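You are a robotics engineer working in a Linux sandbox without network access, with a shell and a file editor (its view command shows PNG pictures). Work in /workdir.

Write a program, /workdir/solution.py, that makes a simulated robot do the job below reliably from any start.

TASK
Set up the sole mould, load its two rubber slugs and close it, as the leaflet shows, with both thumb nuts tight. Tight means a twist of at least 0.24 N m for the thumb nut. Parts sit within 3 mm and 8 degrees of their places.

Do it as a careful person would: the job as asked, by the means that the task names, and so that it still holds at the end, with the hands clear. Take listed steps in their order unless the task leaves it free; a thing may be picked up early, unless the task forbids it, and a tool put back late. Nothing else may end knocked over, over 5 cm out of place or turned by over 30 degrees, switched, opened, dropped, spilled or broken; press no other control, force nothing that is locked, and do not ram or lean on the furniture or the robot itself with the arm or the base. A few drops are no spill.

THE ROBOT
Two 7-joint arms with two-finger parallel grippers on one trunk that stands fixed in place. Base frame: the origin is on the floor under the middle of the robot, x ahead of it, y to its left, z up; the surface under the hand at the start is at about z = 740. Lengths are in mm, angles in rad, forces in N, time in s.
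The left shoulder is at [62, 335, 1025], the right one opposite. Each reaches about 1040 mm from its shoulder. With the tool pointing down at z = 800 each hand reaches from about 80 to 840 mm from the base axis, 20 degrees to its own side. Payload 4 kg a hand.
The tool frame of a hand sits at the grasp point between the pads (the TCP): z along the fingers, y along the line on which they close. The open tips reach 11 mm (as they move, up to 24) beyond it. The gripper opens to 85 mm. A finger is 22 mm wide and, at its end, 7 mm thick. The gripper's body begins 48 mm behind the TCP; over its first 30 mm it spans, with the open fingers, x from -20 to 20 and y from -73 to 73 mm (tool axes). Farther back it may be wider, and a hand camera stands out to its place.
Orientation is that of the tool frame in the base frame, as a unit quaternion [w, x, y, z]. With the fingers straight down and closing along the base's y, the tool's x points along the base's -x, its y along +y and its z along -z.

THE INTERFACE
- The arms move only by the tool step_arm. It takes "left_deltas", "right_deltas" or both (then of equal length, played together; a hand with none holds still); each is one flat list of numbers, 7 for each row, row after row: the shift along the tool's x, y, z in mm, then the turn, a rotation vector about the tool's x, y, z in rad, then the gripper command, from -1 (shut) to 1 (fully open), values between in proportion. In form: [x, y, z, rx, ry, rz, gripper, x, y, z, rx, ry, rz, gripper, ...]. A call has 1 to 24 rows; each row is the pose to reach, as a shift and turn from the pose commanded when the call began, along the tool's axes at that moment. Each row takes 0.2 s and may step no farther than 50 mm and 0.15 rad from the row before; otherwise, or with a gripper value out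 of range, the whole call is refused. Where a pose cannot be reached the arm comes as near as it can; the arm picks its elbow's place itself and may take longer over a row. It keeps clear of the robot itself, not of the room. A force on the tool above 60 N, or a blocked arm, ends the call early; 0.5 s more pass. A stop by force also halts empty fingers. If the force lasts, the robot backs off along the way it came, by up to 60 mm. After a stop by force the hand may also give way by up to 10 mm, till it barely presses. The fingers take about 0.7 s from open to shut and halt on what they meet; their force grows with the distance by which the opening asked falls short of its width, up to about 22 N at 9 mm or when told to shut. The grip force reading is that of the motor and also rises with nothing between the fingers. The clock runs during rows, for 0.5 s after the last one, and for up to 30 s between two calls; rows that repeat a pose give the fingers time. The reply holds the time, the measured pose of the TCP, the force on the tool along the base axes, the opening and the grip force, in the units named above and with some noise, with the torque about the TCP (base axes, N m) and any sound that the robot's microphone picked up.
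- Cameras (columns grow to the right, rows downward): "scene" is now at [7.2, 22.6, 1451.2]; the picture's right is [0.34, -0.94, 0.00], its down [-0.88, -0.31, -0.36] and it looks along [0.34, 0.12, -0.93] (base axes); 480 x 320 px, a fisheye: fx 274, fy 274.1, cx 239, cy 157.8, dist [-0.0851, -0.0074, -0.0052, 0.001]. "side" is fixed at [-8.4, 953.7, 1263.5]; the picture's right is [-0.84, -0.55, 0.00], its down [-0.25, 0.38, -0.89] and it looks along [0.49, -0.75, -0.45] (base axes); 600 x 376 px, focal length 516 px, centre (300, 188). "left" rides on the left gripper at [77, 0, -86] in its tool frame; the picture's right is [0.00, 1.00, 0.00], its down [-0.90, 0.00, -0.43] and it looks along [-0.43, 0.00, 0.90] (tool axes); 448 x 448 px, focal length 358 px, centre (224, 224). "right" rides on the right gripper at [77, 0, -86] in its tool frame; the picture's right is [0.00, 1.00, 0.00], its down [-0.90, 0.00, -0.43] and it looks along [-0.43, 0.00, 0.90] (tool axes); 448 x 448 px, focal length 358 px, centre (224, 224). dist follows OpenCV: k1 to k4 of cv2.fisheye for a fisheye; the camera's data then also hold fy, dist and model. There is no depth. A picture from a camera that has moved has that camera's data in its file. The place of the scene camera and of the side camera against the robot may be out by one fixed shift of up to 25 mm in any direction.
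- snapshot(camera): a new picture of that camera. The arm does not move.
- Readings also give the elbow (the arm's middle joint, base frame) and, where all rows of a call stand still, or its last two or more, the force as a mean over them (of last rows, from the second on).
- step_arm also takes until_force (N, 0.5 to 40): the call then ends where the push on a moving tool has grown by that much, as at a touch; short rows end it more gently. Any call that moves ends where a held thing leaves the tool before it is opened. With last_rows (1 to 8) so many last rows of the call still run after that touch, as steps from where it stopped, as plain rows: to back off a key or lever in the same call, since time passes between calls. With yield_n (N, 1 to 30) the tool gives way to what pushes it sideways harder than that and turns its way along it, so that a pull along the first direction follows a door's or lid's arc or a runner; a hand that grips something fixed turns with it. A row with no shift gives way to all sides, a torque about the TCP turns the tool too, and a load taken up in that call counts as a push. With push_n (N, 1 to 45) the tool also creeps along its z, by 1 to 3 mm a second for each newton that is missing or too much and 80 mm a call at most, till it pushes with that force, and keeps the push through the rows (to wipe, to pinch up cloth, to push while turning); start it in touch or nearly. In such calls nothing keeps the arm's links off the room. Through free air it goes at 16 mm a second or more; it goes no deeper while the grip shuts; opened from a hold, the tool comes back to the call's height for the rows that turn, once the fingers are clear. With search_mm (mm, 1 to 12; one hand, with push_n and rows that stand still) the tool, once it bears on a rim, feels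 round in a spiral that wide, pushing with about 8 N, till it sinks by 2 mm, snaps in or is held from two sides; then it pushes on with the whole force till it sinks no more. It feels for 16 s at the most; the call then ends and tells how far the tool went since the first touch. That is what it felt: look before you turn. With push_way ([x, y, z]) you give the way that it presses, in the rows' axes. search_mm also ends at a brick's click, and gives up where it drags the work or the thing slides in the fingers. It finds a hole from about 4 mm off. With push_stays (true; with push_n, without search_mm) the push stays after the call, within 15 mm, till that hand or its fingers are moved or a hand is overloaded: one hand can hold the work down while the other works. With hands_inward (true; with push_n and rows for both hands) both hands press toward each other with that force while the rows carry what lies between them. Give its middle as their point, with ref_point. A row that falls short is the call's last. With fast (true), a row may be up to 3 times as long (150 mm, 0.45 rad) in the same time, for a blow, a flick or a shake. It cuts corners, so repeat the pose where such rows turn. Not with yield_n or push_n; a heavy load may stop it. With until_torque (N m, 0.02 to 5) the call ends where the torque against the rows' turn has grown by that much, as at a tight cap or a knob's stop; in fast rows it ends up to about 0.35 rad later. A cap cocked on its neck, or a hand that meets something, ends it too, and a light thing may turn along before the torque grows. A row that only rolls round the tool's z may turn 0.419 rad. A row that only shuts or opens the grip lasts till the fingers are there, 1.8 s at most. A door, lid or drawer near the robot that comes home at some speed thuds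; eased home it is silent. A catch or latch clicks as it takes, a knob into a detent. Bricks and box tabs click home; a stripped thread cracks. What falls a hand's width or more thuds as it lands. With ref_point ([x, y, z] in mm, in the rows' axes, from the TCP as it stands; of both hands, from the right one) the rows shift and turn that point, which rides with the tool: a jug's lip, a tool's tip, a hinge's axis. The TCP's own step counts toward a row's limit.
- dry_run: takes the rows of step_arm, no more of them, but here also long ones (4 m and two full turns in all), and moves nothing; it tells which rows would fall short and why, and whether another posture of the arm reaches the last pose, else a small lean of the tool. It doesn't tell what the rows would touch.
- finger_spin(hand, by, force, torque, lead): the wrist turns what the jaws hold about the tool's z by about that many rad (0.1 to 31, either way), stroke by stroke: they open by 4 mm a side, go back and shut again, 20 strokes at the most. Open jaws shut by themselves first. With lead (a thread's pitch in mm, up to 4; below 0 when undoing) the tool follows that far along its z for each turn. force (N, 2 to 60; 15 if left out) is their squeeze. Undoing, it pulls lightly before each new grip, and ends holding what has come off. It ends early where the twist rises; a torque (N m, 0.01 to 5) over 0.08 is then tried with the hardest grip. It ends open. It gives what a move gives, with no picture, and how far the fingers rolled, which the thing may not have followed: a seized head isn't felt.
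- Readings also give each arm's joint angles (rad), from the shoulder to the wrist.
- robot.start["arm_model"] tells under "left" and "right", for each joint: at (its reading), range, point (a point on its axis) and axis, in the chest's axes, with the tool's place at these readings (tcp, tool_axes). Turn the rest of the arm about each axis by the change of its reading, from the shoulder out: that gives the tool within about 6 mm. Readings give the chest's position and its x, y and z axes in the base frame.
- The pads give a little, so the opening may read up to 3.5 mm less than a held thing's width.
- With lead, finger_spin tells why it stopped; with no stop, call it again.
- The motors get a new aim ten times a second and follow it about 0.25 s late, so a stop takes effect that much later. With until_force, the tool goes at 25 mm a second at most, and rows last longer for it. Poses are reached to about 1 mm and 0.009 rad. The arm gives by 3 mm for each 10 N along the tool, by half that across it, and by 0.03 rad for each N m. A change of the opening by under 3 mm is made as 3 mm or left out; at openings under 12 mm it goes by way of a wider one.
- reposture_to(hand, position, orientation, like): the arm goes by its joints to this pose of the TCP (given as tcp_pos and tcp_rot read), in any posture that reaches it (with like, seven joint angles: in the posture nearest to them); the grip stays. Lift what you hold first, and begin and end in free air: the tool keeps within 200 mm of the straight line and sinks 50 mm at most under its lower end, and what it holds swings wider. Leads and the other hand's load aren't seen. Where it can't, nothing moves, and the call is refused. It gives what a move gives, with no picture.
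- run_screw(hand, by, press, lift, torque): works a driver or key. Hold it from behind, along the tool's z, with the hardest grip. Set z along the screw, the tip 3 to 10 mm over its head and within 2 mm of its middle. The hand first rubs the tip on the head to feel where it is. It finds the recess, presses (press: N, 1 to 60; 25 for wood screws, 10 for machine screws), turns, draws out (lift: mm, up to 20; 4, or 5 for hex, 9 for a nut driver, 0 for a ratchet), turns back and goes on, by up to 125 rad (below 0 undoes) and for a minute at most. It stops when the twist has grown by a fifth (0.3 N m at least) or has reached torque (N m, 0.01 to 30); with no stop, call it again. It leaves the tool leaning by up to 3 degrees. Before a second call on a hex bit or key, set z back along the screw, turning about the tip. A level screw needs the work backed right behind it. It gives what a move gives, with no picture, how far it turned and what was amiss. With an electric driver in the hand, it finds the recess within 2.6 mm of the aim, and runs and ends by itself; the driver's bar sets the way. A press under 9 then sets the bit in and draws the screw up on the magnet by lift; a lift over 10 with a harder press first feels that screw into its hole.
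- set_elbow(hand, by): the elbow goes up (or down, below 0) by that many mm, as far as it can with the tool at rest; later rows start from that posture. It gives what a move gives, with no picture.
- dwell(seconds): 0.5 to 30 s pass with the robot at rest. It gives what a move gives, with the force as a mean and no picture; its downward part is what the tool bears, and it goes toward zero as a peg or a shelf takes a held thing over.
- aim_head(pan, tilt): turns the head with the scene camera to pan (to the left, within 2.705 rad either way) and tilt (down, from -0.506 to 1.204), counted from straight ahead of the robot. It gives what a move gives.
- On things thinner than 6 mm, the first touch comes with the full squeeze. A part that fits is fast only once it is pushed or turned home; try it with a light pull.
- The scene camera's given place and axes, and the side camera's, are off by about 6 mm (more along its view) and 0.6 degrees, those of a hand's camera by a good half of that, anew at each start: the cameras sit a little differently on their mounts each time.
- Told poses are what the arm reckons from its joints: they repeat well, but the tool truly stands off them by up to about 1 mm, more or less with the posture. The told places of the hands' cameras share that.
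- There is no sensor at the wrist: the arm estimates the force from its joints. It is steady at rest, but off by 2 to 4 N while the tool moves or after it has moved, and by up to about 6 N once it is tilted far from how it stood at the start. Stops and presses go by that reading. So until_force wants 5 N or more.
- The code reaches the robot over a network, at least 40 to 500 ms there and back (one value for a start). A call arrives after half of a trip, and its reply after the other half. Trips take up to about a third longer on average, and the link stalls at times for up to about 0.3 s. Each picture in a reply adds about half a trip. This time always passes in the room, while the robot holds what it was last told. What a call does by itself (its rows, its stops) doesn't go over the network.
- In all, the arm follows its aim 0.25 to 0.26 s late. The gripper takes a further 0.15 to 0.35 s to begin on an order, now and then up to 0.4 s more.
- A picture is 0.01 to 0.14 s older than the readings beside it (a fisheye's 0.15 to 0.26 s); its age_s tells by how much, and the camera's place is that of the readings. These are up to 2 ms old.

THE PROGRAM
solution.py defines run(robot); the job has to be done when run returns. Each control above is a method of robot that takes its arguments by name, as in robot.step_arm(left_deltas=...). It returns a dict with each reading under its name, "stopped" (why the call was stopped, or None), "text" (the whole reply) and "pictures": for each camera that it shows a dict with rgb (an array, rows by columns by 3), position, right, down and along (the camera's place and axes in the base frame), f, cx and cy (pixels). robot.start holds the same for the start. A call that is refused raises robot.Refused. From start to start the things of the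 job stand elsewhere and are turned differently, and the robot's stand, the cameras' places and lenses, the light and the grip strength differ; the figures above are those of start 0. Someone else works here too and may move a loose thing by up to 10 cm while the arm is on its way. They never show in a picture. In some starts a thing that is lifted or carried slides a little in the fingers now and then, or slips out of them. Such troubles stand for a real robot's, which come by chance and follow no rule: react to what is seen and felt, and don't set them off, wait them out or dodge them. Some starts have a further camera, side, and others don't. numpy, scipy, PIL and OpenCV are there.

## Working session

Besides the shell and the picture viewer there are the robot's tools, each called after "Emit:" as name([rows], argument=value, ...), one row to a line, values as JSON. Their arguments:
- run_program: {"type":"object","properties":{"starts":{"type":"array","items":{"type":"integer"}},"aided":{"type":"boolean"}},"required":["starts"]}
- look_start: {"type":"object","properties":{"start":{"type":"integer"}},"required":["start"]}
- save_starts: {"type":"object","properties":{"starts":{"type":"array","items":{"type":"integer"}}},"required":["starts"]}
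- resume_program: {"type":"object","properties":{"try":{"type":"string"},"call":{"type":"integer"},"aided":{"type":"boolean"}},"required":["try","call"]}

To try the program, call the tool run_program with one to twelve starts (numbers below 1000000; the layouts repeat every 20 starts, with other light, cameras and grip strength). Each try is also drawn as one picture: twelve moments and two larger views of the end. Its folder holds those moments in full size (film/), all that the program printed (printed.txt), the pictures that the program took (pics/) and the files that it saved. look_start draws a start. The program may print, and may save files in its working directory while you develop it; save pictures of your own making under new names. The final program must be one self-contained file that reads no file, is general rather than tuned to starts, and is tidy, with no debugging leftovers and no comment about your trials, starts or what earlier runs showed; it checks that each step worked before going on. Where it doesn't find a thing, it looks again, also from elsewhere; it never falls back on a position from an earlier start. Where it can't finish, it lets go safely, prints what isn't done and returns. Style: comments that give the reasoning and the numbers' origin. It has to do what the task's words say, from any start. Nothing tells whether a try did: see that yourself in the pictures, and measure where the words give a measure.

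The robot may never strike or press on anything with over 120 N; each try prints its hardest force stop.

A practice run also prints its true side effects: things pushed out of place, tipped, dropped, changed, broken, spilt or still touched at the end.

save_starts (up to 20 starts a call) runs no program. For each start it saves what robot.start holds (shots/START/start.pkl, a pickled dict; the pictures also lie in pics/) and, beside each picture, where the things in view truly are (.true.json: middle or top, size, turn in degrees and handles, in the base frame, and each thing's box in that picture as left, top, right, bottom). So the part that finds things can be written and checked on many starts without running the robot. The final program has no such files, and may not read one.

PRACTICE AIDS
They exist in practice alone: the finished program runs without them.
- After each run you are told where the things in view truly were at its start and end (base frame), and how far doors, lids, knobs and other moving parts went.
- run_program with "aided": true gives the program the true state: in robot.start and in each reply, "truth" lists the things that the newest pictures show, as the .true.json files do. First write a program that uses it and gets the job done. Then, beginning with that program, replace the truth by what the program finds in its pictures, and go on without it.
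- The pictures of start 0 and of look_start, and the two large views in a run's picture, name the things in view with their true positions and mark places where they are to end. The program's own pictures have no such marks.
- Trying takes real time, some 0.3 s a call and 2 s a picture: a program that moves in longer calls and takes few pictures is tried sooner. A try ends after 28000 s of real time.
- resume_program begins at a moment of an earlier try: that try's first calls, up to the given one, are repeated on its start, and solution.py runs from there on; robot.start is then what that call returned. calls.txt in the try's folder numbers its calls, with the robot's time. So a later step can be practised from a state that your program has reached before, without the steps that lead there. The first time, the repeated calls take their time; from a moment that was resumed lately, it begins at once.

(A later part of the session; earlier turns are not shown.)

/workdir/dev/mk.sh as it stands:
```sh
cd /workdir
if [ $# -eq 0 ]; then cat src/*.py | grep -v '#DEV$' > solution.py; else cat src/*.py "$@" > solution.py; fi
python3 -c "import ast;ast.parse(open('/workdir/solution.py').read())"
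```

```bash
cd /workdir; sh dev/mk.sh; python3 dev/unused.py; wc solution.py; sed -n 1,370p solution.py
```

```text
unused def run
undefined []
  2235  15331 116998 solution.py
"""Set up the sole mould, load it and close it, in the order of the leaflet.

The hand cameras first survey the table and are calibrated on what they see.
Each part is then found by matching a model of it to close pictures, taken by
whichever hand reaches both it and its seat, lined up over the seat by a last
picture, lowered until it touches, and checked. A part that no single grip can
bring home is first set down elsewhere or stood up; one that has been moved or
has slipped is looked for again. Last, the thumb nuts are tightened by turns.
"""
import contextlib
import functools
import itertools
import re

import cv2
import numpy as np
from scipy.optimize import least_squares
from scipy.spatial import ConvexHull
from scipy.spatial.transform import Rotation

# ----------------------------------------------------------------------------
# Poses are 4 x 4 matrices. Lengths are in mm and angles in degrees.
# ----------------------------------------------------------------------------
UP = np.array([0.0, 0.0, 1.0])


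def pose(p=(0, 0, 0), R=None):
    T = np.eye(4)
    T[:3, 3] = p
    if R is not None:
        T[:3, :3] = R
    return T


def shift(x=0.0, y=0.0, z=0.0):
    return pose((x, y, z))


def spin(vector):
    """Rotation matrix (or matrices) of a rotation vector given in degrees."""
    return Rotation.from_rotvec(np.radians(vector)).as_matrix()


def turn(x=0.0, y=0.0, z=0.0):
    return pose(R=spin([x, y, z]))


def rotvec(R):
    return np.degrees(Rotation.from_matrix(R).as_rotvec())


def inv(T):
    return pose(-T[:3, :3].T @ T[:3, 3], T[:3, :3].T)


def apply(T, points):
    return np.asarray(points, float) @ T[:3, :3].T + T[:3, 3]


def norm(v):
    return np.linalg.norm(v, axis=-1)


def unit(v):
    return v / np.maximum(norm(v), 1e-9)[..., None]


def wrap(angle):
    return (angle + 180) % 360 - 180


def heading(v):
    return np.degrees(np.arctan2(v[1], v[0]))


def dot(a, b):
    return np.einsum("...i,...i->...", a, b)


def angle_between(a, b):
    return np.degrees(np.arctan2(norm(np.cross(a, b)), dot(a, b)))


def swing(a, b):
    """Rotation vector of the shortest turn that takes direction a to b."""
    return unit(np.cross(a, b)) * angle_between(a, b)


def lean(T):
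    """Angle between a part's own z and the vertical."""
    return angle_between(T[:3, 2], UP)


def gap(A, B):
    """Distance and angle between two poses."""
    return norm(A[:3, 3] - B[:3, 3]), norm(rotvec(A[:3, :3].T @ B[:3, :3]))


def blend(A, B, s):
    R = A[:3, :3] @ spin(rotvec(A[:3, :3].T @ B[:3, :3]) * s)
    return pose(A[:3, 3] + (B[:3, 3] - A[:3, 3]) * s, R)


def raised(T, dz):
    return shift(z=dz) @ T


# Fingers down, camera on the robot's side of the hand.
DOWN = turn(y=180)


class Trouble(Exception):
    """A step did not work out; the caller looks again and tries anew."""


class Dropped(Trouble):
    """The fingers have lost what they held."""


class Impossible(Exception):
    """More tries would not help."""


# ----------------------------------------------------------------------------
# Models of the things. One model serves three ends: its edges are matched to
# the pictures, its skin is tested for colour, and its solids tell what it
# hides from a camera and what the hand must keep clear of.
# ----------------------------------------------------------------------------
class Solid:
    """The convex hull of some corners."""

    def __init__(self, corners):
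        self.corners = np.asarray(corners, float)
        self.planes = np.unique(ConvexHull(self.corners).equations.round(5), axis=0)

    def span(self, points, ways, grow=0.0):
        """The s at which the rays points + s * ways enter and leave (enter > leave: a miss)."""
        room = grow - points @ self.planes[:, :3].T - self.planes[:, 3]
        rate = ways @ self.planes[:, :3].T + 1e-9
        s = room / rate
        return np.where(rate < 0, s, -np.inf).max(-1), np.where(rate > 0, s, np.inf).min(-1)


def at_height(outline, z):
    return np.c_[outline, np.full(len(outline), z)]


def circle(radius, x=0.0, y=0.0, n=16):
    a = np.arange(n) * 2 * np.pi / n
    return np.c_[x + radius * np.cos(a), y + radius * np.sin(a)]


def oblong(length, width, corner=0.0, x=0.0, y=0.0):
    signs = np.array([(1, 1), (-1, 1), (-1, -1), (1, -1)])
    if not corner:
        return signs * (length / 2, width / 2) + (x, y)
    arc = circle(corner, n=12)
    return np.vstack([arc[np.arange(3 * i, 3 * i + 4) % 12] + sign * (length / 2 - corner, width / 2 - corner)
                      for i, sign in enumerate(signs)]) + (x, y)


def block(xs, ys, zs):
    return Solid(list(itertools.product(xs, ys, zs)))


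def dots(outline, step):
    """Points and directions along a closed outline, about step apart."""
    legs = np.roll(outline, -1, axis=0) - outline
    ends = np.cumsum(norm(legs))
    n = int(ends[-1] / step)
    s = (np.arange(n) + 0.5) * ends[-1] / n
    leg = np.searchsorted(ends, s)
    ways = unit(legs)[leg]
    return outline[leg] + legs[leg] - ways * (ends[leg] - s)[:, None], ways


class Shape:
    """Built up of slabs and turned pieces; outlines run anticlockwise.

    A row of edges holds a point, the edge's direction, the normals of its two
    faces, and a radius if it stands for the outline of a barrel, whose place
    depends on the view. A row of skin holds a point and its normal.
    """

    def __init__(self, name, colour, step, repeats=360):
        self.name, self.colour, self.step = name, colour, step
        self.repeats = repeats  # it looks the same after this turn about z; 0 if round
        self.edges, self.skin, self.solids = np.zeros((0, 13)), np.zeros((0, 6)), []
        self.holes = []

    def add_edges(self, points, ways, one, other, radius=0.0):
        columns = np.broadcast_arrays(points, ways, one, other)
        self.edges = np.vstack([self.edges, np.column_stack([*columns, np.full(len(points), radius)])])

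    def add_skin(self, points, normals):
        self.skin = np.vstack([self.skin, np.hstack(np.broadcast_arrays(points, normals))])

    def mark(self, outline, z, face=1, step=None):
        """The rim of a hole, or a painted line, on a face that looks up (1) or down (-1)."""
        points, ways = dots(outline, step or self.step)
        self.add_edges(at_height(points, z), at_height(ways, 0), face * UP, face * UP)
        return self

    def cover(self, outline, z, face=1, holes=()):
        step = min(0.8 * self.step, np.ptp(outline, axis=0).min() / 2)
        grid = itertools.product(*[np.arange(a + step / 2, b, step) for a, b in zip(outline.min(0), outline.max(0))])
        points = [p for p in grid if cv2.pointPolygonTest(outline.astype(np.float32), p, True) > 1.2
                  and all(np.hypot(p[0] - x, p[1] - y) > d / 2 + 1.2 for x, y, d in holes)]
        self.add_skin(at_height(points, z), face * UP)
        return self

    def slab(self, outline, z0, z1, holes=(), coloured=True, cuts=()):
        """An upright prism with through holes (x, y, diameter), convex between the x of its cuts."""
        outline = np.array(outline, float)
        self.holes += [(x, y, z1) for x, y, _ in holes]
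        points, ways = dots(outline, self.step)
        outward = at_height(ways[:, ::-1] * (1, -1), 0)
        for z, face in ((z0, -1), (z1, 1)):
            self.add_edges(at_height(points, z), at_height(ways, 0), face * UP, outward)
            for x, y, d in holes:
                self.mark(circle(d / 2, x, y, 32), z, face, d / 5)
            if coloured:
                self.cover(outline, z, face, holes)
        for z in np.linspace(z0, z1, int((z1 - z0) / 7) + 2)[1:-1] if coloured else ():
            self.add_skin(at_height(points, z), outward)
        fine = np.vstack([outline, dots(outline, 1.0)[0]]) if cuts else outline
        for a, b in zip((-np.inf, *cuts), (*cuts, np.inf)):
            piece = fine[(fine[:, 0] > a - 1) & (fine[:, 0] < b + 1)].astype(np.float32)
            piece = cv2.approxPolyDP(cv2.convexHull(piece), 0.5, True)[:, 0]
            self.solids.append(Solid(np.vstack([at_height(piece, z0), at_height(piece, z1)])))
        return self

    def turned(self, profile, x=0.0, y=0.0, bore=0.0, coloured=True):
        """A round piece from its profile of (radius, z), foot first."""
        profile = np.array(profile, float)
        rays = at_height(circle(1, n=int(np.clip(2 * np.pi * profile[:, 0].max() / self.step, 8, 32))), 0)
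        axis = np.array([x, y, 0.0])
        legs = unit(np.diff(profile, axis=0))
        normals = [-UP] + [rays * dz - UP * dr for dr, dz in legs] + [UP]
        for i, (r, z) in enumerate(profile):
            self.add_edges(axis + rays * r + UP * z, np.cross(UP, rays), normals[i], normals[i + 1])
        for (r0, z0), (r1, z1) in zip(profile, profile[1:]):
            if abs(r1 - r0) < 0.1 * (z1 - z0):
                r = max(r0, r1)
                line = axis + UP * np.linspace(z0, z1, int((z1 - z0) / self.step) + 3)[1:-1, None]
                self.add_edges(line, UP, UP, -UP, r)
                self.add_edges(line, -UP, UP, -UP, r)
                for point in line[::2] if coloured else ():
                    self.add_skin(point + rays * r, rays)
        for (r, z), face in ((profile[0], -1), (profile[-1], 1)):
            holes = [(x, y, bore)] if bore else []
            if bore:
                self.mark(circle(bore / 2, x, y, 32), z, face, bore / 6)
            if coloured:
                self.cover(circle(r, x, y), z, face, holes)
        self.solids.append(Solid(np.vstack([at_height(circle(r, x, y, 12), z) for r, z in profile])))
        return self

    def centred(self):
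        """Move the origin to the middle; origin keeps where that lay in the drawing."""
        corners = np.vstack([solid.corners for solid in self.solids])
        self.origin = (corners.min(0) + corners.max(0)) / 2
        self.corners = corners - self.origin
        self.size = np.ptp(corners, axis=0)
        self.radius = norm(self.corners).max()
        self.edges[:, :3] -= self.origin
        self.skin[:, :3] -= self.origin
        self.holes = np.reshape(self.holes, (-1, 3)) - self.origin
        self.solids = [Solid(solid.corners - self.origin) for solid in self.solids]
        return self

    def depth(self, T):
        """How far below its middle the thing reaches in this pose."""
        return -(self.corners @ T[2, :3]).min()


# All sizes were measured in hand-camera pictures of the parts. They are drawn
# in the mould's axes: x towards TOE, y away from the red stripe, z up from
# the top of the base.
GUIDE_HOLES = [(-74, 40), (74, 40), (-74, -40), (74, -40)]
CORE_HOLES = [(-22, 0), (21, 0), (-66, 0), (65, 5)]
DOWELS = [(-44, -13), (-44, 13), (0, -17), (0, 17), (34, -18), (52, 16)]
STUDS = [(-106, 0), (106, 0)]
RACK_HOLES = [(x, 0) for x in (-96, -32, 32, 96)]


def bores(places, diameter):
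    return [(x, y, diameter) for x, y in places]


def base_shape():
    shape = Shape("base", "stripe", 7).slab(oblong(244, 132, 6), -24, 0, bores(GUIDE_HOLES, 10.4), False)
    stripe = oblong(121, 10, y=-60)
    shape.mark(stripe, 0).cover(stripe, 0)
    for x, y in DOWELS:
        shape.mark(circle(1.75, x, y), 7, step=1.8).solids.append(block((x - 2, x + 2), (y - 2, y + 2), (0, 7)))
    for x, y in STUDS:
        shape.turned([(4.7, 0), (4.7, 59), (4, 60)], x, y, coloured=False)
    return shape.centred()


def lid_shape():
    shape = Shape("lid", "silver", 7, 180).slab(oblong(240, 104, 6), 0, 8, bores(GUIDE_HOLES + STUDS, 11.8))
    shape.slab(oblong(92, 15.5), 32, 42.5, coloured=False)
    shape.solids += [block((x - 6, x + 6), (-8, 8), (8, 44)) for x in (-40, 40)]
    return shape.centred()


def leaflet_shape():
    """A 420 x 300 card that leans back at 60 degrees on a flat foot.

    Its printed frame runs close beside its rim, so its skin is the strip of
    table that must show just round its foot.
    """
    shape = Shape("leaflet", "table", 8)
    slope = np.array([0, 0.5, 0.866])
    face = np.cross((1, 0, 0), slope)
    shape.add_edges(np.outer(np.arange(-204, 210, 8), (1, 0, 0)) + 2 * UP, (1, 0, 0), face, face)
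    for x in (-210, 210):
        shape.add_edges(np.outer(np.arange(6, 200, 8), slope) + (x, 0, 2), slope, face, face)
    points = dots(oblong(432, 206, y=97), 8)[0]
    shape.add_skin(at_height(points[points[:, 1] < 70], 0), UP)
    shape.solids = [Solid([(x, y, z) for x in (-210, 210) for y, z in ((0, 0), (0, 2), (150, 262), (188, 0))])]
    return shape.centred()


def mat_shape():
    """Parts cover much of a mat, so its skin too is the table round it."""
    shape = Shape("mat", "table", 14, 180).slab(oblong(270, 300), 0, 9, coloured=False)
    shape.add_skin(at_height(dots(oblong(284, 314), 14)[0], 0), UP)
    return shape.centred()


BASE = base_shape()
LEAFLET = leaflet_shape()
MAT = mat_shape()
LID_REST = Shape("lid rest", "wood", 6, 180).slab(oblong(140, 50), 0, 7).centred()
RACK = oblong(230, 24.3, 3)
CORE_RACK = Shape("core pin rack", "wood", 6, 180).slab(RACK, 0, 7, bores(RACK_HOLES, 10.8)).centred()
GUIDE_RACK = Shape("guide pin rack", "wood", 6, 180).slab(RACK, 0, 13, bores(RACK_HOLES, 11.4)).centred()

INSERT = Shape("size insert", "blue", 3).slab(
    [(11.8, 27.6), (-11.8, 24), (-11.8, -25.2), (11.8, -28.2)], 0, 10, bores(DOWELS[2:4], 6)).centred()
HEEL = Shape("heel plate", "brass", 4).slab(
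    [(-12.5, 24.3), (-53.2, 22.4), (-65.2, 19), (-74.3, 11.5), (-77.5, 0), (-74.3, -11.5), (-65.3, -19.1),
     (-53.2, -22.5), (-32, -23.5), (-12.5, -25.2)],
    0, 10, bores(DOWELS[:2], 6) + bores(CORE_HOLES[0::2], 11)).centred()
TOE = Shape("toe plate", "brass", 4).slab(
    [(12.4, 28.2), (12.4, -28.8), (19.5, -29.5), (32.2, -29.6), (44, -28), (55.9, -24.1), (65.9, -18.2),
     (73.8, -8.8), (77.8, 2.9), (75.6, 14.1), (67, 23.2), (55, 27.2), (43, 29.4), (32, 29.8), (22, 29.2)],
    0, 10, bores(DOWELS[4:], 6) + bores(CORE_HOLES[1::2], 11)).centred()
SILVER = Shape("silver half", "silver", 6).slab(
    [(92, 52), (-92, 52), (-92, 0.6), (-78.5, 0.6), (-75, 12.2), (-65.8, 20.4), (-53.4, 24.1), (-36.1, 25),
     (-16.4, 25.2), (13.6, 29.6), (32.6, 31.2), (43.6, 30.9), (55.2, 28.8), (67.8, 24.2), (76.5, 14.9),
     (78.5, 2.4), (92, 0.5)], 0, 26, bores(GUIDE_HOLES[:2], 11), cuts=(-74, -54, 0, 55, 75)).centred()
RED = Shape("red half", "red", 6).slab(
    [(-92, -52), (92, -52), (92, -0.4), (78, -0.4), (74.4, -9.1), (66, -18.9), (56.2, -24.8), (43.6, -28.8),
     (31.1, -30.4), (15, -30), (-11.9, -26.9), (-32.8, -25.9), (-54.4, -23.6), (-66, -20.1), (-75, -12.3),
     (-78.5, -0.4), (-92, -0.4)], 0, 26, bores(GUIDE_HOLES[2:], 11), cuts=(-74, -54, 0, 50, 72)).centred()
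LID = lid_shape()
HANDLE = Shape("lid handle", "black", 7, 180).slab(oblong(108, 32), 0, 44).centred()  # with some room round it
CORE_PIN = Shape("core pin", "copper", 2, 0).turned([(3.9, 0), (4.9, 1.1), (4.9, 23.6), (3.9, 24.7)]).centred()
GUIDE_PIN = Shape("guide pin", "steel", 2.5, 0).turned([(3, 0), (4.95, 2), (4.95, 56), (3, 58)]).centred()
SLUG = Shape("slug", "rubber", 3, 0).turned([(12.55, 0), (12.55, 14)]).centred()
COLLAR = Shape("collar", "black", 3, 0).turned([(11.75, 0), (11.75, 10)], bore=11.5).centred()
NUT = Shape("thumb nut", "brass", 3, 0).turned([(10, 0), (15.5, 5.3), (14.9, 16)], bore=10).centred()


# ----------------------------------------------------------------------------
# Matching models to hand-camera pictures
```

```bash
cd /workdir; sed -n 370,800p solution.py
```

```text
# Matching models to hand-camera pictures
# ----------------------------------------------------------------------------
TABLE = 740.0

# A material's colour is a stretch in the plane of log(red / green) and
# log(blue / green), after the table's green has been brought to TABLE_GREEN:
# its two ends, its width, and the range of its green level. Metals run from
# pale in a highlight to deep in the shade.
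TABLE_GREEN = (-0.24, -0.205, 140)
COLOURS = {
    "stripe": ((0.7, -0.08), (1.0, -0.1), 0.12, (15, 200)),
    "red": ((0.7, -0.2), (1.3, -0.3), 0.15, (8, 200)),
    "blue": ((-0.35, 0.45), (-0.7, 0.9), 0.15, (10, 220)),
    "brass": ((0.08, -0.5), (0.24, -1.2), 0.10, (20, 400)),
    "copper": ((0.27, -0.33), (0.65, -0.85), 0.07, (25, 400)),
    "wood": ((0.15, -0.24), (0.20, -0.36), 0.05, (40, 240)),
    "rubber": ((0.09, -0.09), (0.17, -0.18), 0.04, (50, 240)),
    "silver": ((-0.07, -0.01), (0.0, 0.01), 0.035, (70, 400)),
    "black": ((-0.1, -0.04), (0.0, 0.03), 0.03, (15, 125)),
    "steel": ((-0.12, -0.08), (0.0, 0.03), 0.05, (30, 400)),
    "streak": ((-0.13, -0.10), (0.02, 0.02), 0.04, (45, 400)),
    "table": ((-0.27, -0.25), (-0.18, -0.15), 0.05, (40, 240)),
}
RANDOM = np.random.default_rng(0)
BINS = 8  # edges are sorted by direction, 22.5 degrees to a bin


def tip(width):
    """How far the fingertips stand beyond the TCP: each swings on a 57 mm link."""
    return 24.3 - 57 + np.sqrt(57 ** 2 - ((width - 12) / 2) ** 2)


def finger_solids(width):
    """Pads, their backs and the links, in tool axes, measured in pictures of the hand."""
    y, z = width / 2, tip(width)
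    solids = []
    for side in (-1, 1):
        links = [(y, z - 37.5), (y + 16, z - 37.5), (y + 33, z - 44), (68, -90), (6, -80)]
        solids += [block((-11, 11), (side * y, side * (y + 7.5)), (z - 37.5, z)),
                   block((-7.5, 7.5), (side * (y + 7.5), side * (y + 14)), (z - 37.5, z - 6)),
                   Solid([(x, side * b, c) for b, c in links for x in ((-15, 15) if c > z - 40 else (-20, 20))])]
    return solids


def pad_edges(width):
    """The clearest lines of the two pads, as rows of edges in tool axes."""
    z0, z1, rows = tip(width) - 37.5, tip(width), []
    lines = [((11, 1.4, z0 + 3), (11, 1.4, z1 - 2)), ((11, 6.55, z0 + 3), (11, 6.55, z1 - 2)),
             ((11, 2.4, z0), (11, 5.6, z0)), ((-6, 0, z1), (6, 0, z1)), ((-8, 0, z0), (8, 0, z0)),
             ((-11, 0, z0 + 3), (-11, 0, z1 - 5))]
    for (one, other), side in itertools.product(lines, (-1, 1)):
        points = (np.linspace(one, other, 8) + (0, width / 2, 0)) * (1, side, 1)
        rows += [np.r_[point, unit(points[-1] - points[0]), -UP, -UP, 0] for point in points]
    return np.array(rows)


def colour_gains(images):
    """Gains that bring the table, the one large green thing in view, to its standard colour."""
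    pixels = np.vstack([image[::4, ::4].reshape(-1, 3) for image in images]).astype(float) + 1
    red, green, blue = pixels[(pixels[:, 1] > 1.1 * pixels[:, [0, 2]].max(1)) & (pixels[:, 1] > 50)].T
    standard = np.exp([TABLE_GREEN[0], 0, TABLE_GREEN[1]]) * TABLE_GREEN[2]
    return standard / np.median(green) / (np.median(red / green), 1, np.median(blue / green))


class View:
    """One picture of a hand camera. Its hand holds the camera's pose in tool axes and its colour gains."""

    def __init__(self, picture, hand):
        self.picture = picture
        self.hand, self.tool, self.width = hand, hand.pose.copy(), hand.width
        self.image, self.f = np.asarray(picture["rgb"]), picture["f"]
        self.centre = np.array([picture["cx"], picture["cy"]]) - 0.5
        self.limit = np.array(self.image.shape[1::-1]) - 1
        self.colours = {}
        self.find_edges()
        self.clear()

    @property
    def pose(self):
        return self.tool @ self.hand.camera

    def find_edges(self):
        """Thin colour edges to a fraction of a pixel and, by direction, the nearest one to each pixel."""
        image = cv2.GaussianBlur(self.image.astype(np.float32), (0, 0), 0.7)
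        gx, gy = cv2.Scharr(image, -1, 1, 0) / 32, cv2.Scharr(image, -1, 0, 1) / 32
        xx, yy, xy = dot(gx, gx), dot(gy, gy), 2 * dot(gx, gy)
        strength = np.sqrt((xx + yy + np.hypot(xx - yy, xy)) / 2)
        a, b = cv2.GaussianBlur(xx - yy, (0, 0), 1), cv2.GaussianBlur(xy, (0, 0), 1)
        steady, angle = np.sqrt(np.hypot(a, b)), np.arctan2(b, a) / 2
        v, u = np.indices(strength.shape, np.float32)
        nx, ny = np.cos(angle), np.sin(angle)
        far_back, back, ahead, far_ahead = [cv2.remap(strength, u + s * nx, v + s * ny, cv2.INTER_LINEAR)
                                            for s in (-2.5, -1, 1, 2.5)]
        # The median is the grain. The rim of a soft shadow is a ramp, not a ridge.
        floor = 1.8 * np.median(steady) + 0.012 * image.mean(2)
        on = (strength > back) & (strength >= ahead) & (steady > floor)
        on &= strength - np.minimum(far_back, far_ahead) > 0.7 * floor
        _, labels, stats, _ = cv2.connectedComponentsWithStats(on.astype(np.uint8))
        on &= stats[labels, cv2.CC_STAT_AREA] >= 4
        s = (ahead - back) / (2 * np.maximum(2 * strength - back - ahead, 1e-6))
        exact = np.dstack([u + s * nx, v + s * ny])
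        self.nearest = np.full((BINS, *on.shape, 2), 127, np.int8)  # the way there, in 1/8 px
        for i in range(BINS):
            chosen = on & (np.cos(2 * (angle - i * np.pi / BINS)) > np.cos(2 * np.pi / BINS))
            if chosen.any():
                _, labels = cv2.distanceTransformWithLabels((~chosen).astype(np.uint8), cv2.DIST_L2, 5,
                                                            labelType=cv2.DIST_LABEL_PIXEL)
                way = exact[chosen][labels - 1] - np.dstack([u, v])
                self.nearest[i] = np.clip(np.round(8 * way), -127, 127)

    def colour(self, name):
        """How well each pixel fits a material, from 0 to 1."""
        if name not in self.colours:
            one, other, width, (dark, bright) = COLOURS[name]
            image = cv2.GaussianBlur(self.image.astype(np.float32), (0, 0), 1.2) * self.hand.gains
            logs = np.log(image + 6)
            off, stretch = logs[..., ::2] - logs[..., 1:2] - one, np.subtract(other, one)
            off -= np.clip(off @ stretch / (stretch @ stretch), 0, 1)[..., None] * stretch
            fits = np.exp(-dot(off, off) / (2 * width ** 2)) * (image[..., 1] > dark) * (image[..., 1] < bright)
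            if name in ("silver", "steel", "streak"):  # where these shine, they go beyond the camera's range
                fits[(self.image.max(2) > 248) & (self.image.min(2) > 200)] = 1
            if name == "streak":
                # A guide pin is as grey as the base and the mats, but stands out from them.
                # A median over thrice its width leaves only the ground that it lies on.
                off = logs - np.log(cv2.medianBlur(self.image, 51) * self.hand.gains + 6)
                shine = off.mean(2)
                fits *= np.clip(np.maximum(shine, 0) / 0.25 + norm(off - shine[..., None]) / 0.07 - 0.4, 0, 1)
            # A survey holds two dozen views, so each keeps only its last two maps.
            self.colours = dict([*self.colours.items(), (name, fits.astype(np.float16))][-2:])
        return self.colours[name]

    def clear(self):
        """Forget all that was drawn into the view but the fingers."""
        self.depth = np.full(self.image.shape[:2], 5000, np.float32)
        self.draw(finger_solids(self.width), self.tool, 1.0)

    def draw(self, solids, T, grow=0.0):
        """Enter solids in the depth map, which tells what is hidden behind them."""
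        M = inv(T) @ self.pose
        for solid in solids:
            corners = apply(inv(M), solid.corners)
            pixels = corners[:, :2] / np.maximum(corners[:, 2:], 1) * self.f + self.centre
            u0, v0 = np.clip(pixels.min(0) - 4, 0, self.limit).astype(int)
            u1, v1 = np.clip(pixels.max(0) + 4, 0, self.limit).astype(int)
            if u0 < u1 and v0 < v1 and corners[:, 2].max() > 1:
                v, u = np.mgrid[v0:v1 + 1:2, u0:u1 + 1:2] + 0.5
                rays = np.dstack([(np.dstack([u, v]) - self.centre) / self.f, np.ones(u.shape)])
                enter, leave = solid.span(M[:3, 3], rays @ M[:3, :3].T, grow)
                hits = np.where((enter < leave) & (enter > 0), enter, 5000).repeat(2, 0).repeat(2, 1)
                window = self.depth[v0:v1 + 1, u0:u1 + 1]
                np.minimum(window, hits[:window.shape[0], :window.shape[1]], out=window)

    def pixels(self, points):
        """For points in the camera's axes: place in the picture, nearest pixel, and whether in sight."""
        exact = points[..., :2] / np.maximum(points[..., 2:], 1) * self.f + self.centre
        whole = np.clip(np.rint(exact), 0, self.limit).astype(int)
        u, v = whole[..., 0], whole[..., 1]
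        seen = (u > 2) & (v > 2) & (u < self.limit[0] - 2) & (v < self.limit[1] - 2) & (points[..., 2] > 30)
        return exact, whole, seen & (self.depth[v, u] > points[..., 2] - 3)

    def sees(self, points):
        return self.pixels(apply(inv(self.pose), points))[2]

    def match(self, edges, poses):
        """Compare model edges with the picture's, for many poses at once.

        For each pose and edge: whether it is in sight, the distance to the
        nearest edge of the same direction and the part of it across the edge
        (pixels), the point, and how the edge moves in the picture as that
        point moves (camera axes).
        """
        M = inv(self.pose) @ poses
        turned = M[:, :3, :3].transpose(0, 2, 1)
        points, ways = edges[:, :3] @ turned + M[:, None, :3, 3], edges[:, 3:6] @ turned
        eye = -(turned @ M[:, :3, 3:])[..., 0]
        facing = ((eye @ edges[:, 6:9].T > dot(edges[:, :3], edges[:, 6:9]))
                  | (eye @ edges[:, 9:12].T > dot(edges[:, :3], edges[:, 9:12])))
        across = np.cross(points, ways)
        barrel = edges[:, 12] > 0
        if barrel.any():
            # The line of sight grazes a barrel a little short of its widest.
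            radius, aside, way = edges[barrel, 12:], across[:, barrel], ways[:, barrel]
            near = np.minimum(radius / np.maximum(norm(aside), 1e-6)[..., None], 1)
            points[:, barrel] += radius * (unit(aside) * np.sqrt(1 - near ** 2) + np.cross(unit(aside), way) * near)
            across[:, barrel] = np.cross(points[:, barrel], way)
            facing[:, barrel] = near[..., 0] < 0.3
        across /= np.maximum(norm(across[..., :2]), 1e-6)[..., None]
        exact, whole, seen = self.pixels(points)
        bins = np.rint(np.arctan2(across[..., 1], across[..., 0]) * BINS / np.pi).astype(int) % BINS
        way = self.nearest[bins, whole[..., 1], whole[..., 0]] / 8 + whole - exact
        miss = dot(way, across[..., :2])
        distance = np.sqrt(miss ** 2 + 0.3 * np.maximum(dot(way, way) - miss ** 2 - 0.5, 0))
        return facing & seen, distance, miss, points, across * self.f / np.maximum(points[..., 2:], 1)

    def tint(self, shape, skin, poses):
        """Summed colour fit and count of the skin points that face upwards and are in sight.

        Metal sides mirror the green table, so only upper faces show a part's own colour.
        """
        M = inv(self.pose) @ poses
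        turned = M[:, :3, :3].transpose(0, 2, 1)
        points = skin[:, :3] @ turned + M[:, None, :3, 3]
        _, whole, seen = self.pixels(points)
        seen &= (poses[:, 2, :3] @ skin[:, 3:].T > 0.7) & (dot(skin[:, 3:] @ turned, unit(points)) < -0.3)
        return (self.colour(shape.colour)[whole[..., 1], whole[..., 0]] * seen).sum(1, dtype=float), seen.sum(1)


def unhidden(shape, T, view):
    """The edges that the thing does not hide from this view by itself."""
    edges = shape.edges
    ways = apply(inv(T), view.pose[:3, 3]) - edges[:, :3]
    free = np.ones(len(edges), bool)
    for solid in shape.solids:
        enter, leave = solid.span(edges[:, :3], unit(ways), -0.6)
        free &= (enter > leave) | (leave < 3) | ((edges[:, 12] > 0) & (enter < 0))
    return edges[free]


def agreement(distance, scale):
    return 1 / (1 + (distance / scale) ** 2) ** 2


def pull(view, edges, poses, scale):
    """One view's share of a least-squares step.

    Returns weights, misses, and their slopes against a move of the thing
    (base axes, about its middle) and against a move of the camera (its axes).
    """
    seen, distance, miss, points, slope = view.match(edges, poses)
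    # Neighbouring edge points share their errors: a view counts as some 40 readings.
    weight = seen * agreement(distance, scale) / scale ** 2 * 40 / np.maximum(seen.sum(1, keepdims=True), 40)
    middle = apply(inv(view.pose), poses[:, None, :3, 3])
    to_base = view.pose[:3, :3].T
    moved = np.concatenate([slope @ to_base, np.radians(np.cross(points - middle, slope)) @ to_base], -1)
    return weight, miss, moved, points, slope


def stepped(poses, steps):
    out = poses.copy()
    out[:, :3, 3] += steps[:, :3]
    out[:, :3, :3] = spin(steps[:, 3:]) @ poses[:, :3, :3]
    return out


def offsets(poses, others):
    return np.hstack([poses[:, :3, 3] - others[:, :3, 3],
                      rotvec(poses[:, :3, :3] @ others[:, :3, :3].transpose(0, 2, 1))])


def stiffness(give, axes=np.eye(3)):
    """The weight of what is known beforehand: give is its spread in x, y, z and about them."""
    frame = np.kron(np.eye(2), axes)
    return frame @ np.diag(1 / np.square(give, dtype=float)) @ frame.T


def fit(views, edges, poses, known, scales, anchors=None):
    """Draw poses onto the pictures' edges, reaching less far (in pixels) at each step."""
    anchors = poses if anchors is None else anchors
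    for scale in scales:
        lhs, rhs = known, offsets(anchors, poses) @ known
        for view, some in zip(views, edges):
            weight, miss, moved, _, _ = pull(view, some, poses, scale)
            weighted = (moved * weight[..., None]).transpose(0, 2, 1)
            lhs, rhs = lhs + weighted @ moved, rhs + (weighted @ miss[..., None])[..., 0]
        poses = stepped(poses, np.linalg.solve(lhs, rhs[..., None])[..., 0])
    return poses


def rate(shape, views, edges, skin, poses, scale):
    """Share of a thing's edges that the pictures show, and share of its skin with the right colour."""
    hits = count = tinted = area = 0
    for view, some in zip(views, edges):
        seen, distance = view.match(some, poses)[:2]
        hits, count = hits + (seen * agreement(distance, scale)).sum(1), count + seen.sum(1)
        a, b = view.tint(shape, skin, poses)
        tinted, area = tinted + a, area + b
    # Leaning, a bright part mirrors the room; it is large enough to be known by its outline.
    mirrors = (shape.colour == "silver") * (abs(poses[:, 2, :3]).max(1) < 0.99)
    return hits / np.maximum(count, 0.2 * len(edges[0]) + 1), np.maximum(tinted / np.maximum(area, 1), 0.4 * mirrors)


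def thinned(rows, n):
    return rows[RANDOM.permutation(len(rows))[:n]]


def scatter(T, n, spread, axes=np.eye(3)):
    """T itself and n - 1 random poses round it."""
    steps = (RANDOM.normal(size=(n, 6)) * spread) @ np.kron(np.eye(2), axes).T
    steps[0] = 0
    return stepped(np.repeat(T[None], n, axis=0), steps)


def best_of(shape, views, seeds, known, anchors=None, scale=1.8):
    """Let many guesses settle on a sample of the edges, and keep the best."""
    up = seeds[0, 2, :3]
    edges = [thinned(shape.edges[np.maximum(shape.edges[:, 6:9] @ up, shape.edges[:, 9:12] @ up) > -0.8], 130)]
    edges, skin = edges * len(views), thinned(shape.skin[shape.skin[:, 3:] @ up > 0.3], 80)
    poses = fit(views, edges, seeds, known, (8, 6, 4, 3, 2, 2), anchors)
    outline, tint = rate(shape, views, edges, skin, poses, scale)
    return poses[np.argmax(outline * (0.3 + tint))]


def refine(shape, views, T, known, anchor=None, scale=1.8):
    """The exact pose near T, with the ratings of its outline and its colour."""
    edges = [unhidden(shape, T, view) for view in views]
    poses = fit(views, edges, T[None], known, np.array([1.7, 1.1, 0.8, 0.6, 0.6]) * scale,
                None if anchor is None else anchor[None])
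    outline, tint = rate(shape, views, edges, shape.skin, poses, scale)
    return poses[0], outline[0], tint[0]


# ----------------------------------------------------------------------------
# What stands where
# ----------------------------------------------------------------------------
PARTS = (LID, SILVER, RED, TOE, HEEL, INSERT, NUT, SLUG, COLLAR, GUIDE_PIN, CORE_PIN)
PLATES = {INSERT: (0, 0), HEEL: (-42, 0), TOE: (38, 0)}  # with their centres of weight, as drawn
TABLE_AREA = ((120, -620), (1000, 900))  # all that the hands can reach or sweep
FLAT = stiffness((20, 20, 0.05, 0.02, 0.02, 20))
FREE = stiffness((15, 15, 3, 10, 10, 20))
ON_SIDE, UPSIDE_DOWN = turn(y=90), turn(x=180)
ON_BACK = {SILVER: turn(x=-90), RED: turn(x=90)}  # a half on its straight outer face


class Thing:
    def __init__(self, shape, T, score=1.0):
        self.shape, self.pose, self.score = shape, T, score
        self.balked = []  # tool poses in which the fingers have failed to get round it

    @property
    def place(self):
        return self.pose[:3, 3]

    @property
    def bottom(self):
        return self.pose[2, 3] - self.shape.depth(self.pose)

    def contains(self, points):
        local = apply(inv(self.pose), points)
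        return any((local @ solid.planes[:, :3].T + solid.planes[:, 3] < 0).all(1).any()
                   for solid in self.shape.solids)

    def distance(self, other):
        return norm(apply(self.pose, self.shape.edges[:, None, :3]) - apply(other.pose, other.shape.edges[:, :3])).min()

    def bears(self, other):
        return self.bottom < other.bottom - 4 and Relief([self], around(other.place, 9)).under(other.place) > TABLE

    def overlaps(self, other):
        return any(a.contains(apply(b.pose, [solid.corners.mean(0) for solid in b.shape.solids]))
                   for a, b in ((self, other), (other, self)))


class Relief:
    """The height of the table and the given things over a grid."""

    def __init__(self, things, area=TABLE_AREA, step=3.0):
        self.low, self.step = np.array(area[0], float), step
        self.grid = np.dstack(np.meshgrid(*[np.arange(a, b, step) for a, b in zip(*area)], indexing="ij"))
        self.height = np.full(self.grid.shape[:2], TABLE, np.float32)
        self.widened = {}
        for thing in things:
            for solid in thing.shape.solids:
                corners = apply(thing.pose, solid.corners)
                window = tuple(slice(a.min(), a.max() + 1) for a in self.cells(corners))
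                above = np.insert(self.grid[window], 2, 2000, axis=2)
                enter, leave = solid.span(apply(inv(thing.pose), above), -thing.pose[2, :3])
                self.height[window] = np.maximum(self.height[window], np.where(enter < leave, 2000 - enter, 0))

    def cells(self, points):
        index = np.clip(np.rint((points[..., :2] - self.low) / self.step), 0, np.array(self.height.shape) - 1)
        return index[..., 0].astype(int), index[..., 1].astype(int)

    def disc(self, radius):
        return cv2.getStructuringElement(cv2.MORPH_ELLIPSE, (2 * int(round(radius / self.step)) + 1,) * 2)

    def under(self, points, margin=0):
        """The greatest height within margin of each point."""
        if margin not in self.widened:
            self.widened[margin] = cv2.dilate(self.height, self.disc(margin))
        return self.widened[margin][self.cells(points)]

    def headroom(self, poses, points, margin):
        """For each pose, the least height over the relief of some points that ride on it."""
        points = points @ poses[:, :3, :3].transpose(0, 2, 1) + poses[:, None, :3, 3]
        return (points[..., 2] - self.under(points, margin)).min(1)

    def floor(self):
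        """The heights without what is too narrow to lie on, such as pins and racks."""
        return cv2.morphologyEx(self.height, cv2.MORPH_OPEN, self.disc(16))


def around(point, radius):
    return np.maximum(point[:2] - radius, TABLE_AREA[0]), np.minimum(point[:2] + radius, TABLE_AREA[1])


def rests(shape):
    """The ways in which a thing may be found: right way up, on its side or straight edge, upside down."""
    every = np.eye(4), ON_BACK.get(shape, inv(ON_SIDE) if shape is TOE else ON_SIDE), UPSIDE_DOWN
    return every[:3 if shape in (NUT, *PLATES) else 1 if shape is LID else 2]


def on_side(T):
    return abs(T[2, 2]) < 0.64


def shown(view, thing):
    """The share of a thing that a view has in sight."""
    points = apply(thing.pose, thing.shape.edges[::3, :3])
    return view.sees(points[points[:, 2] >= np.median(points[:, 2]) - 0.5]).mean()


def best_views(views, thing, count=4):
    worth = [shown(view, thing) / norm(view.pose[:3, 3] - thing.place) for view in views]
    return [views[i] for i in np.argsort(worth)[::-1][:count] if worth[i] > 0.3 * max(worth)]


def colour_map(colour, views, points):
    """How well a grid of points shows a colour; near views count most."""
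    total, count = np.zeros((2, *points.shape[:-1]), np.float32)
    for view in views:
        local = apply(inv(view.pose), points)
        _, whole, seen = view.pixels(local)
        weight = seen * (250 / np.maximum(norm(local), 100)) ** 2
        total += weight * view.colour(colour)[whole[..., 1], whole[..., 0]]
        count += weight
    return total / np.maximum(count, 0.3)


def peaks(values, disc, count):
    """The cells of a map's highest local maxima."""
    cells = np.argwhere((values == cv2.dilate(values, disc)) & (values > 0.12))
```

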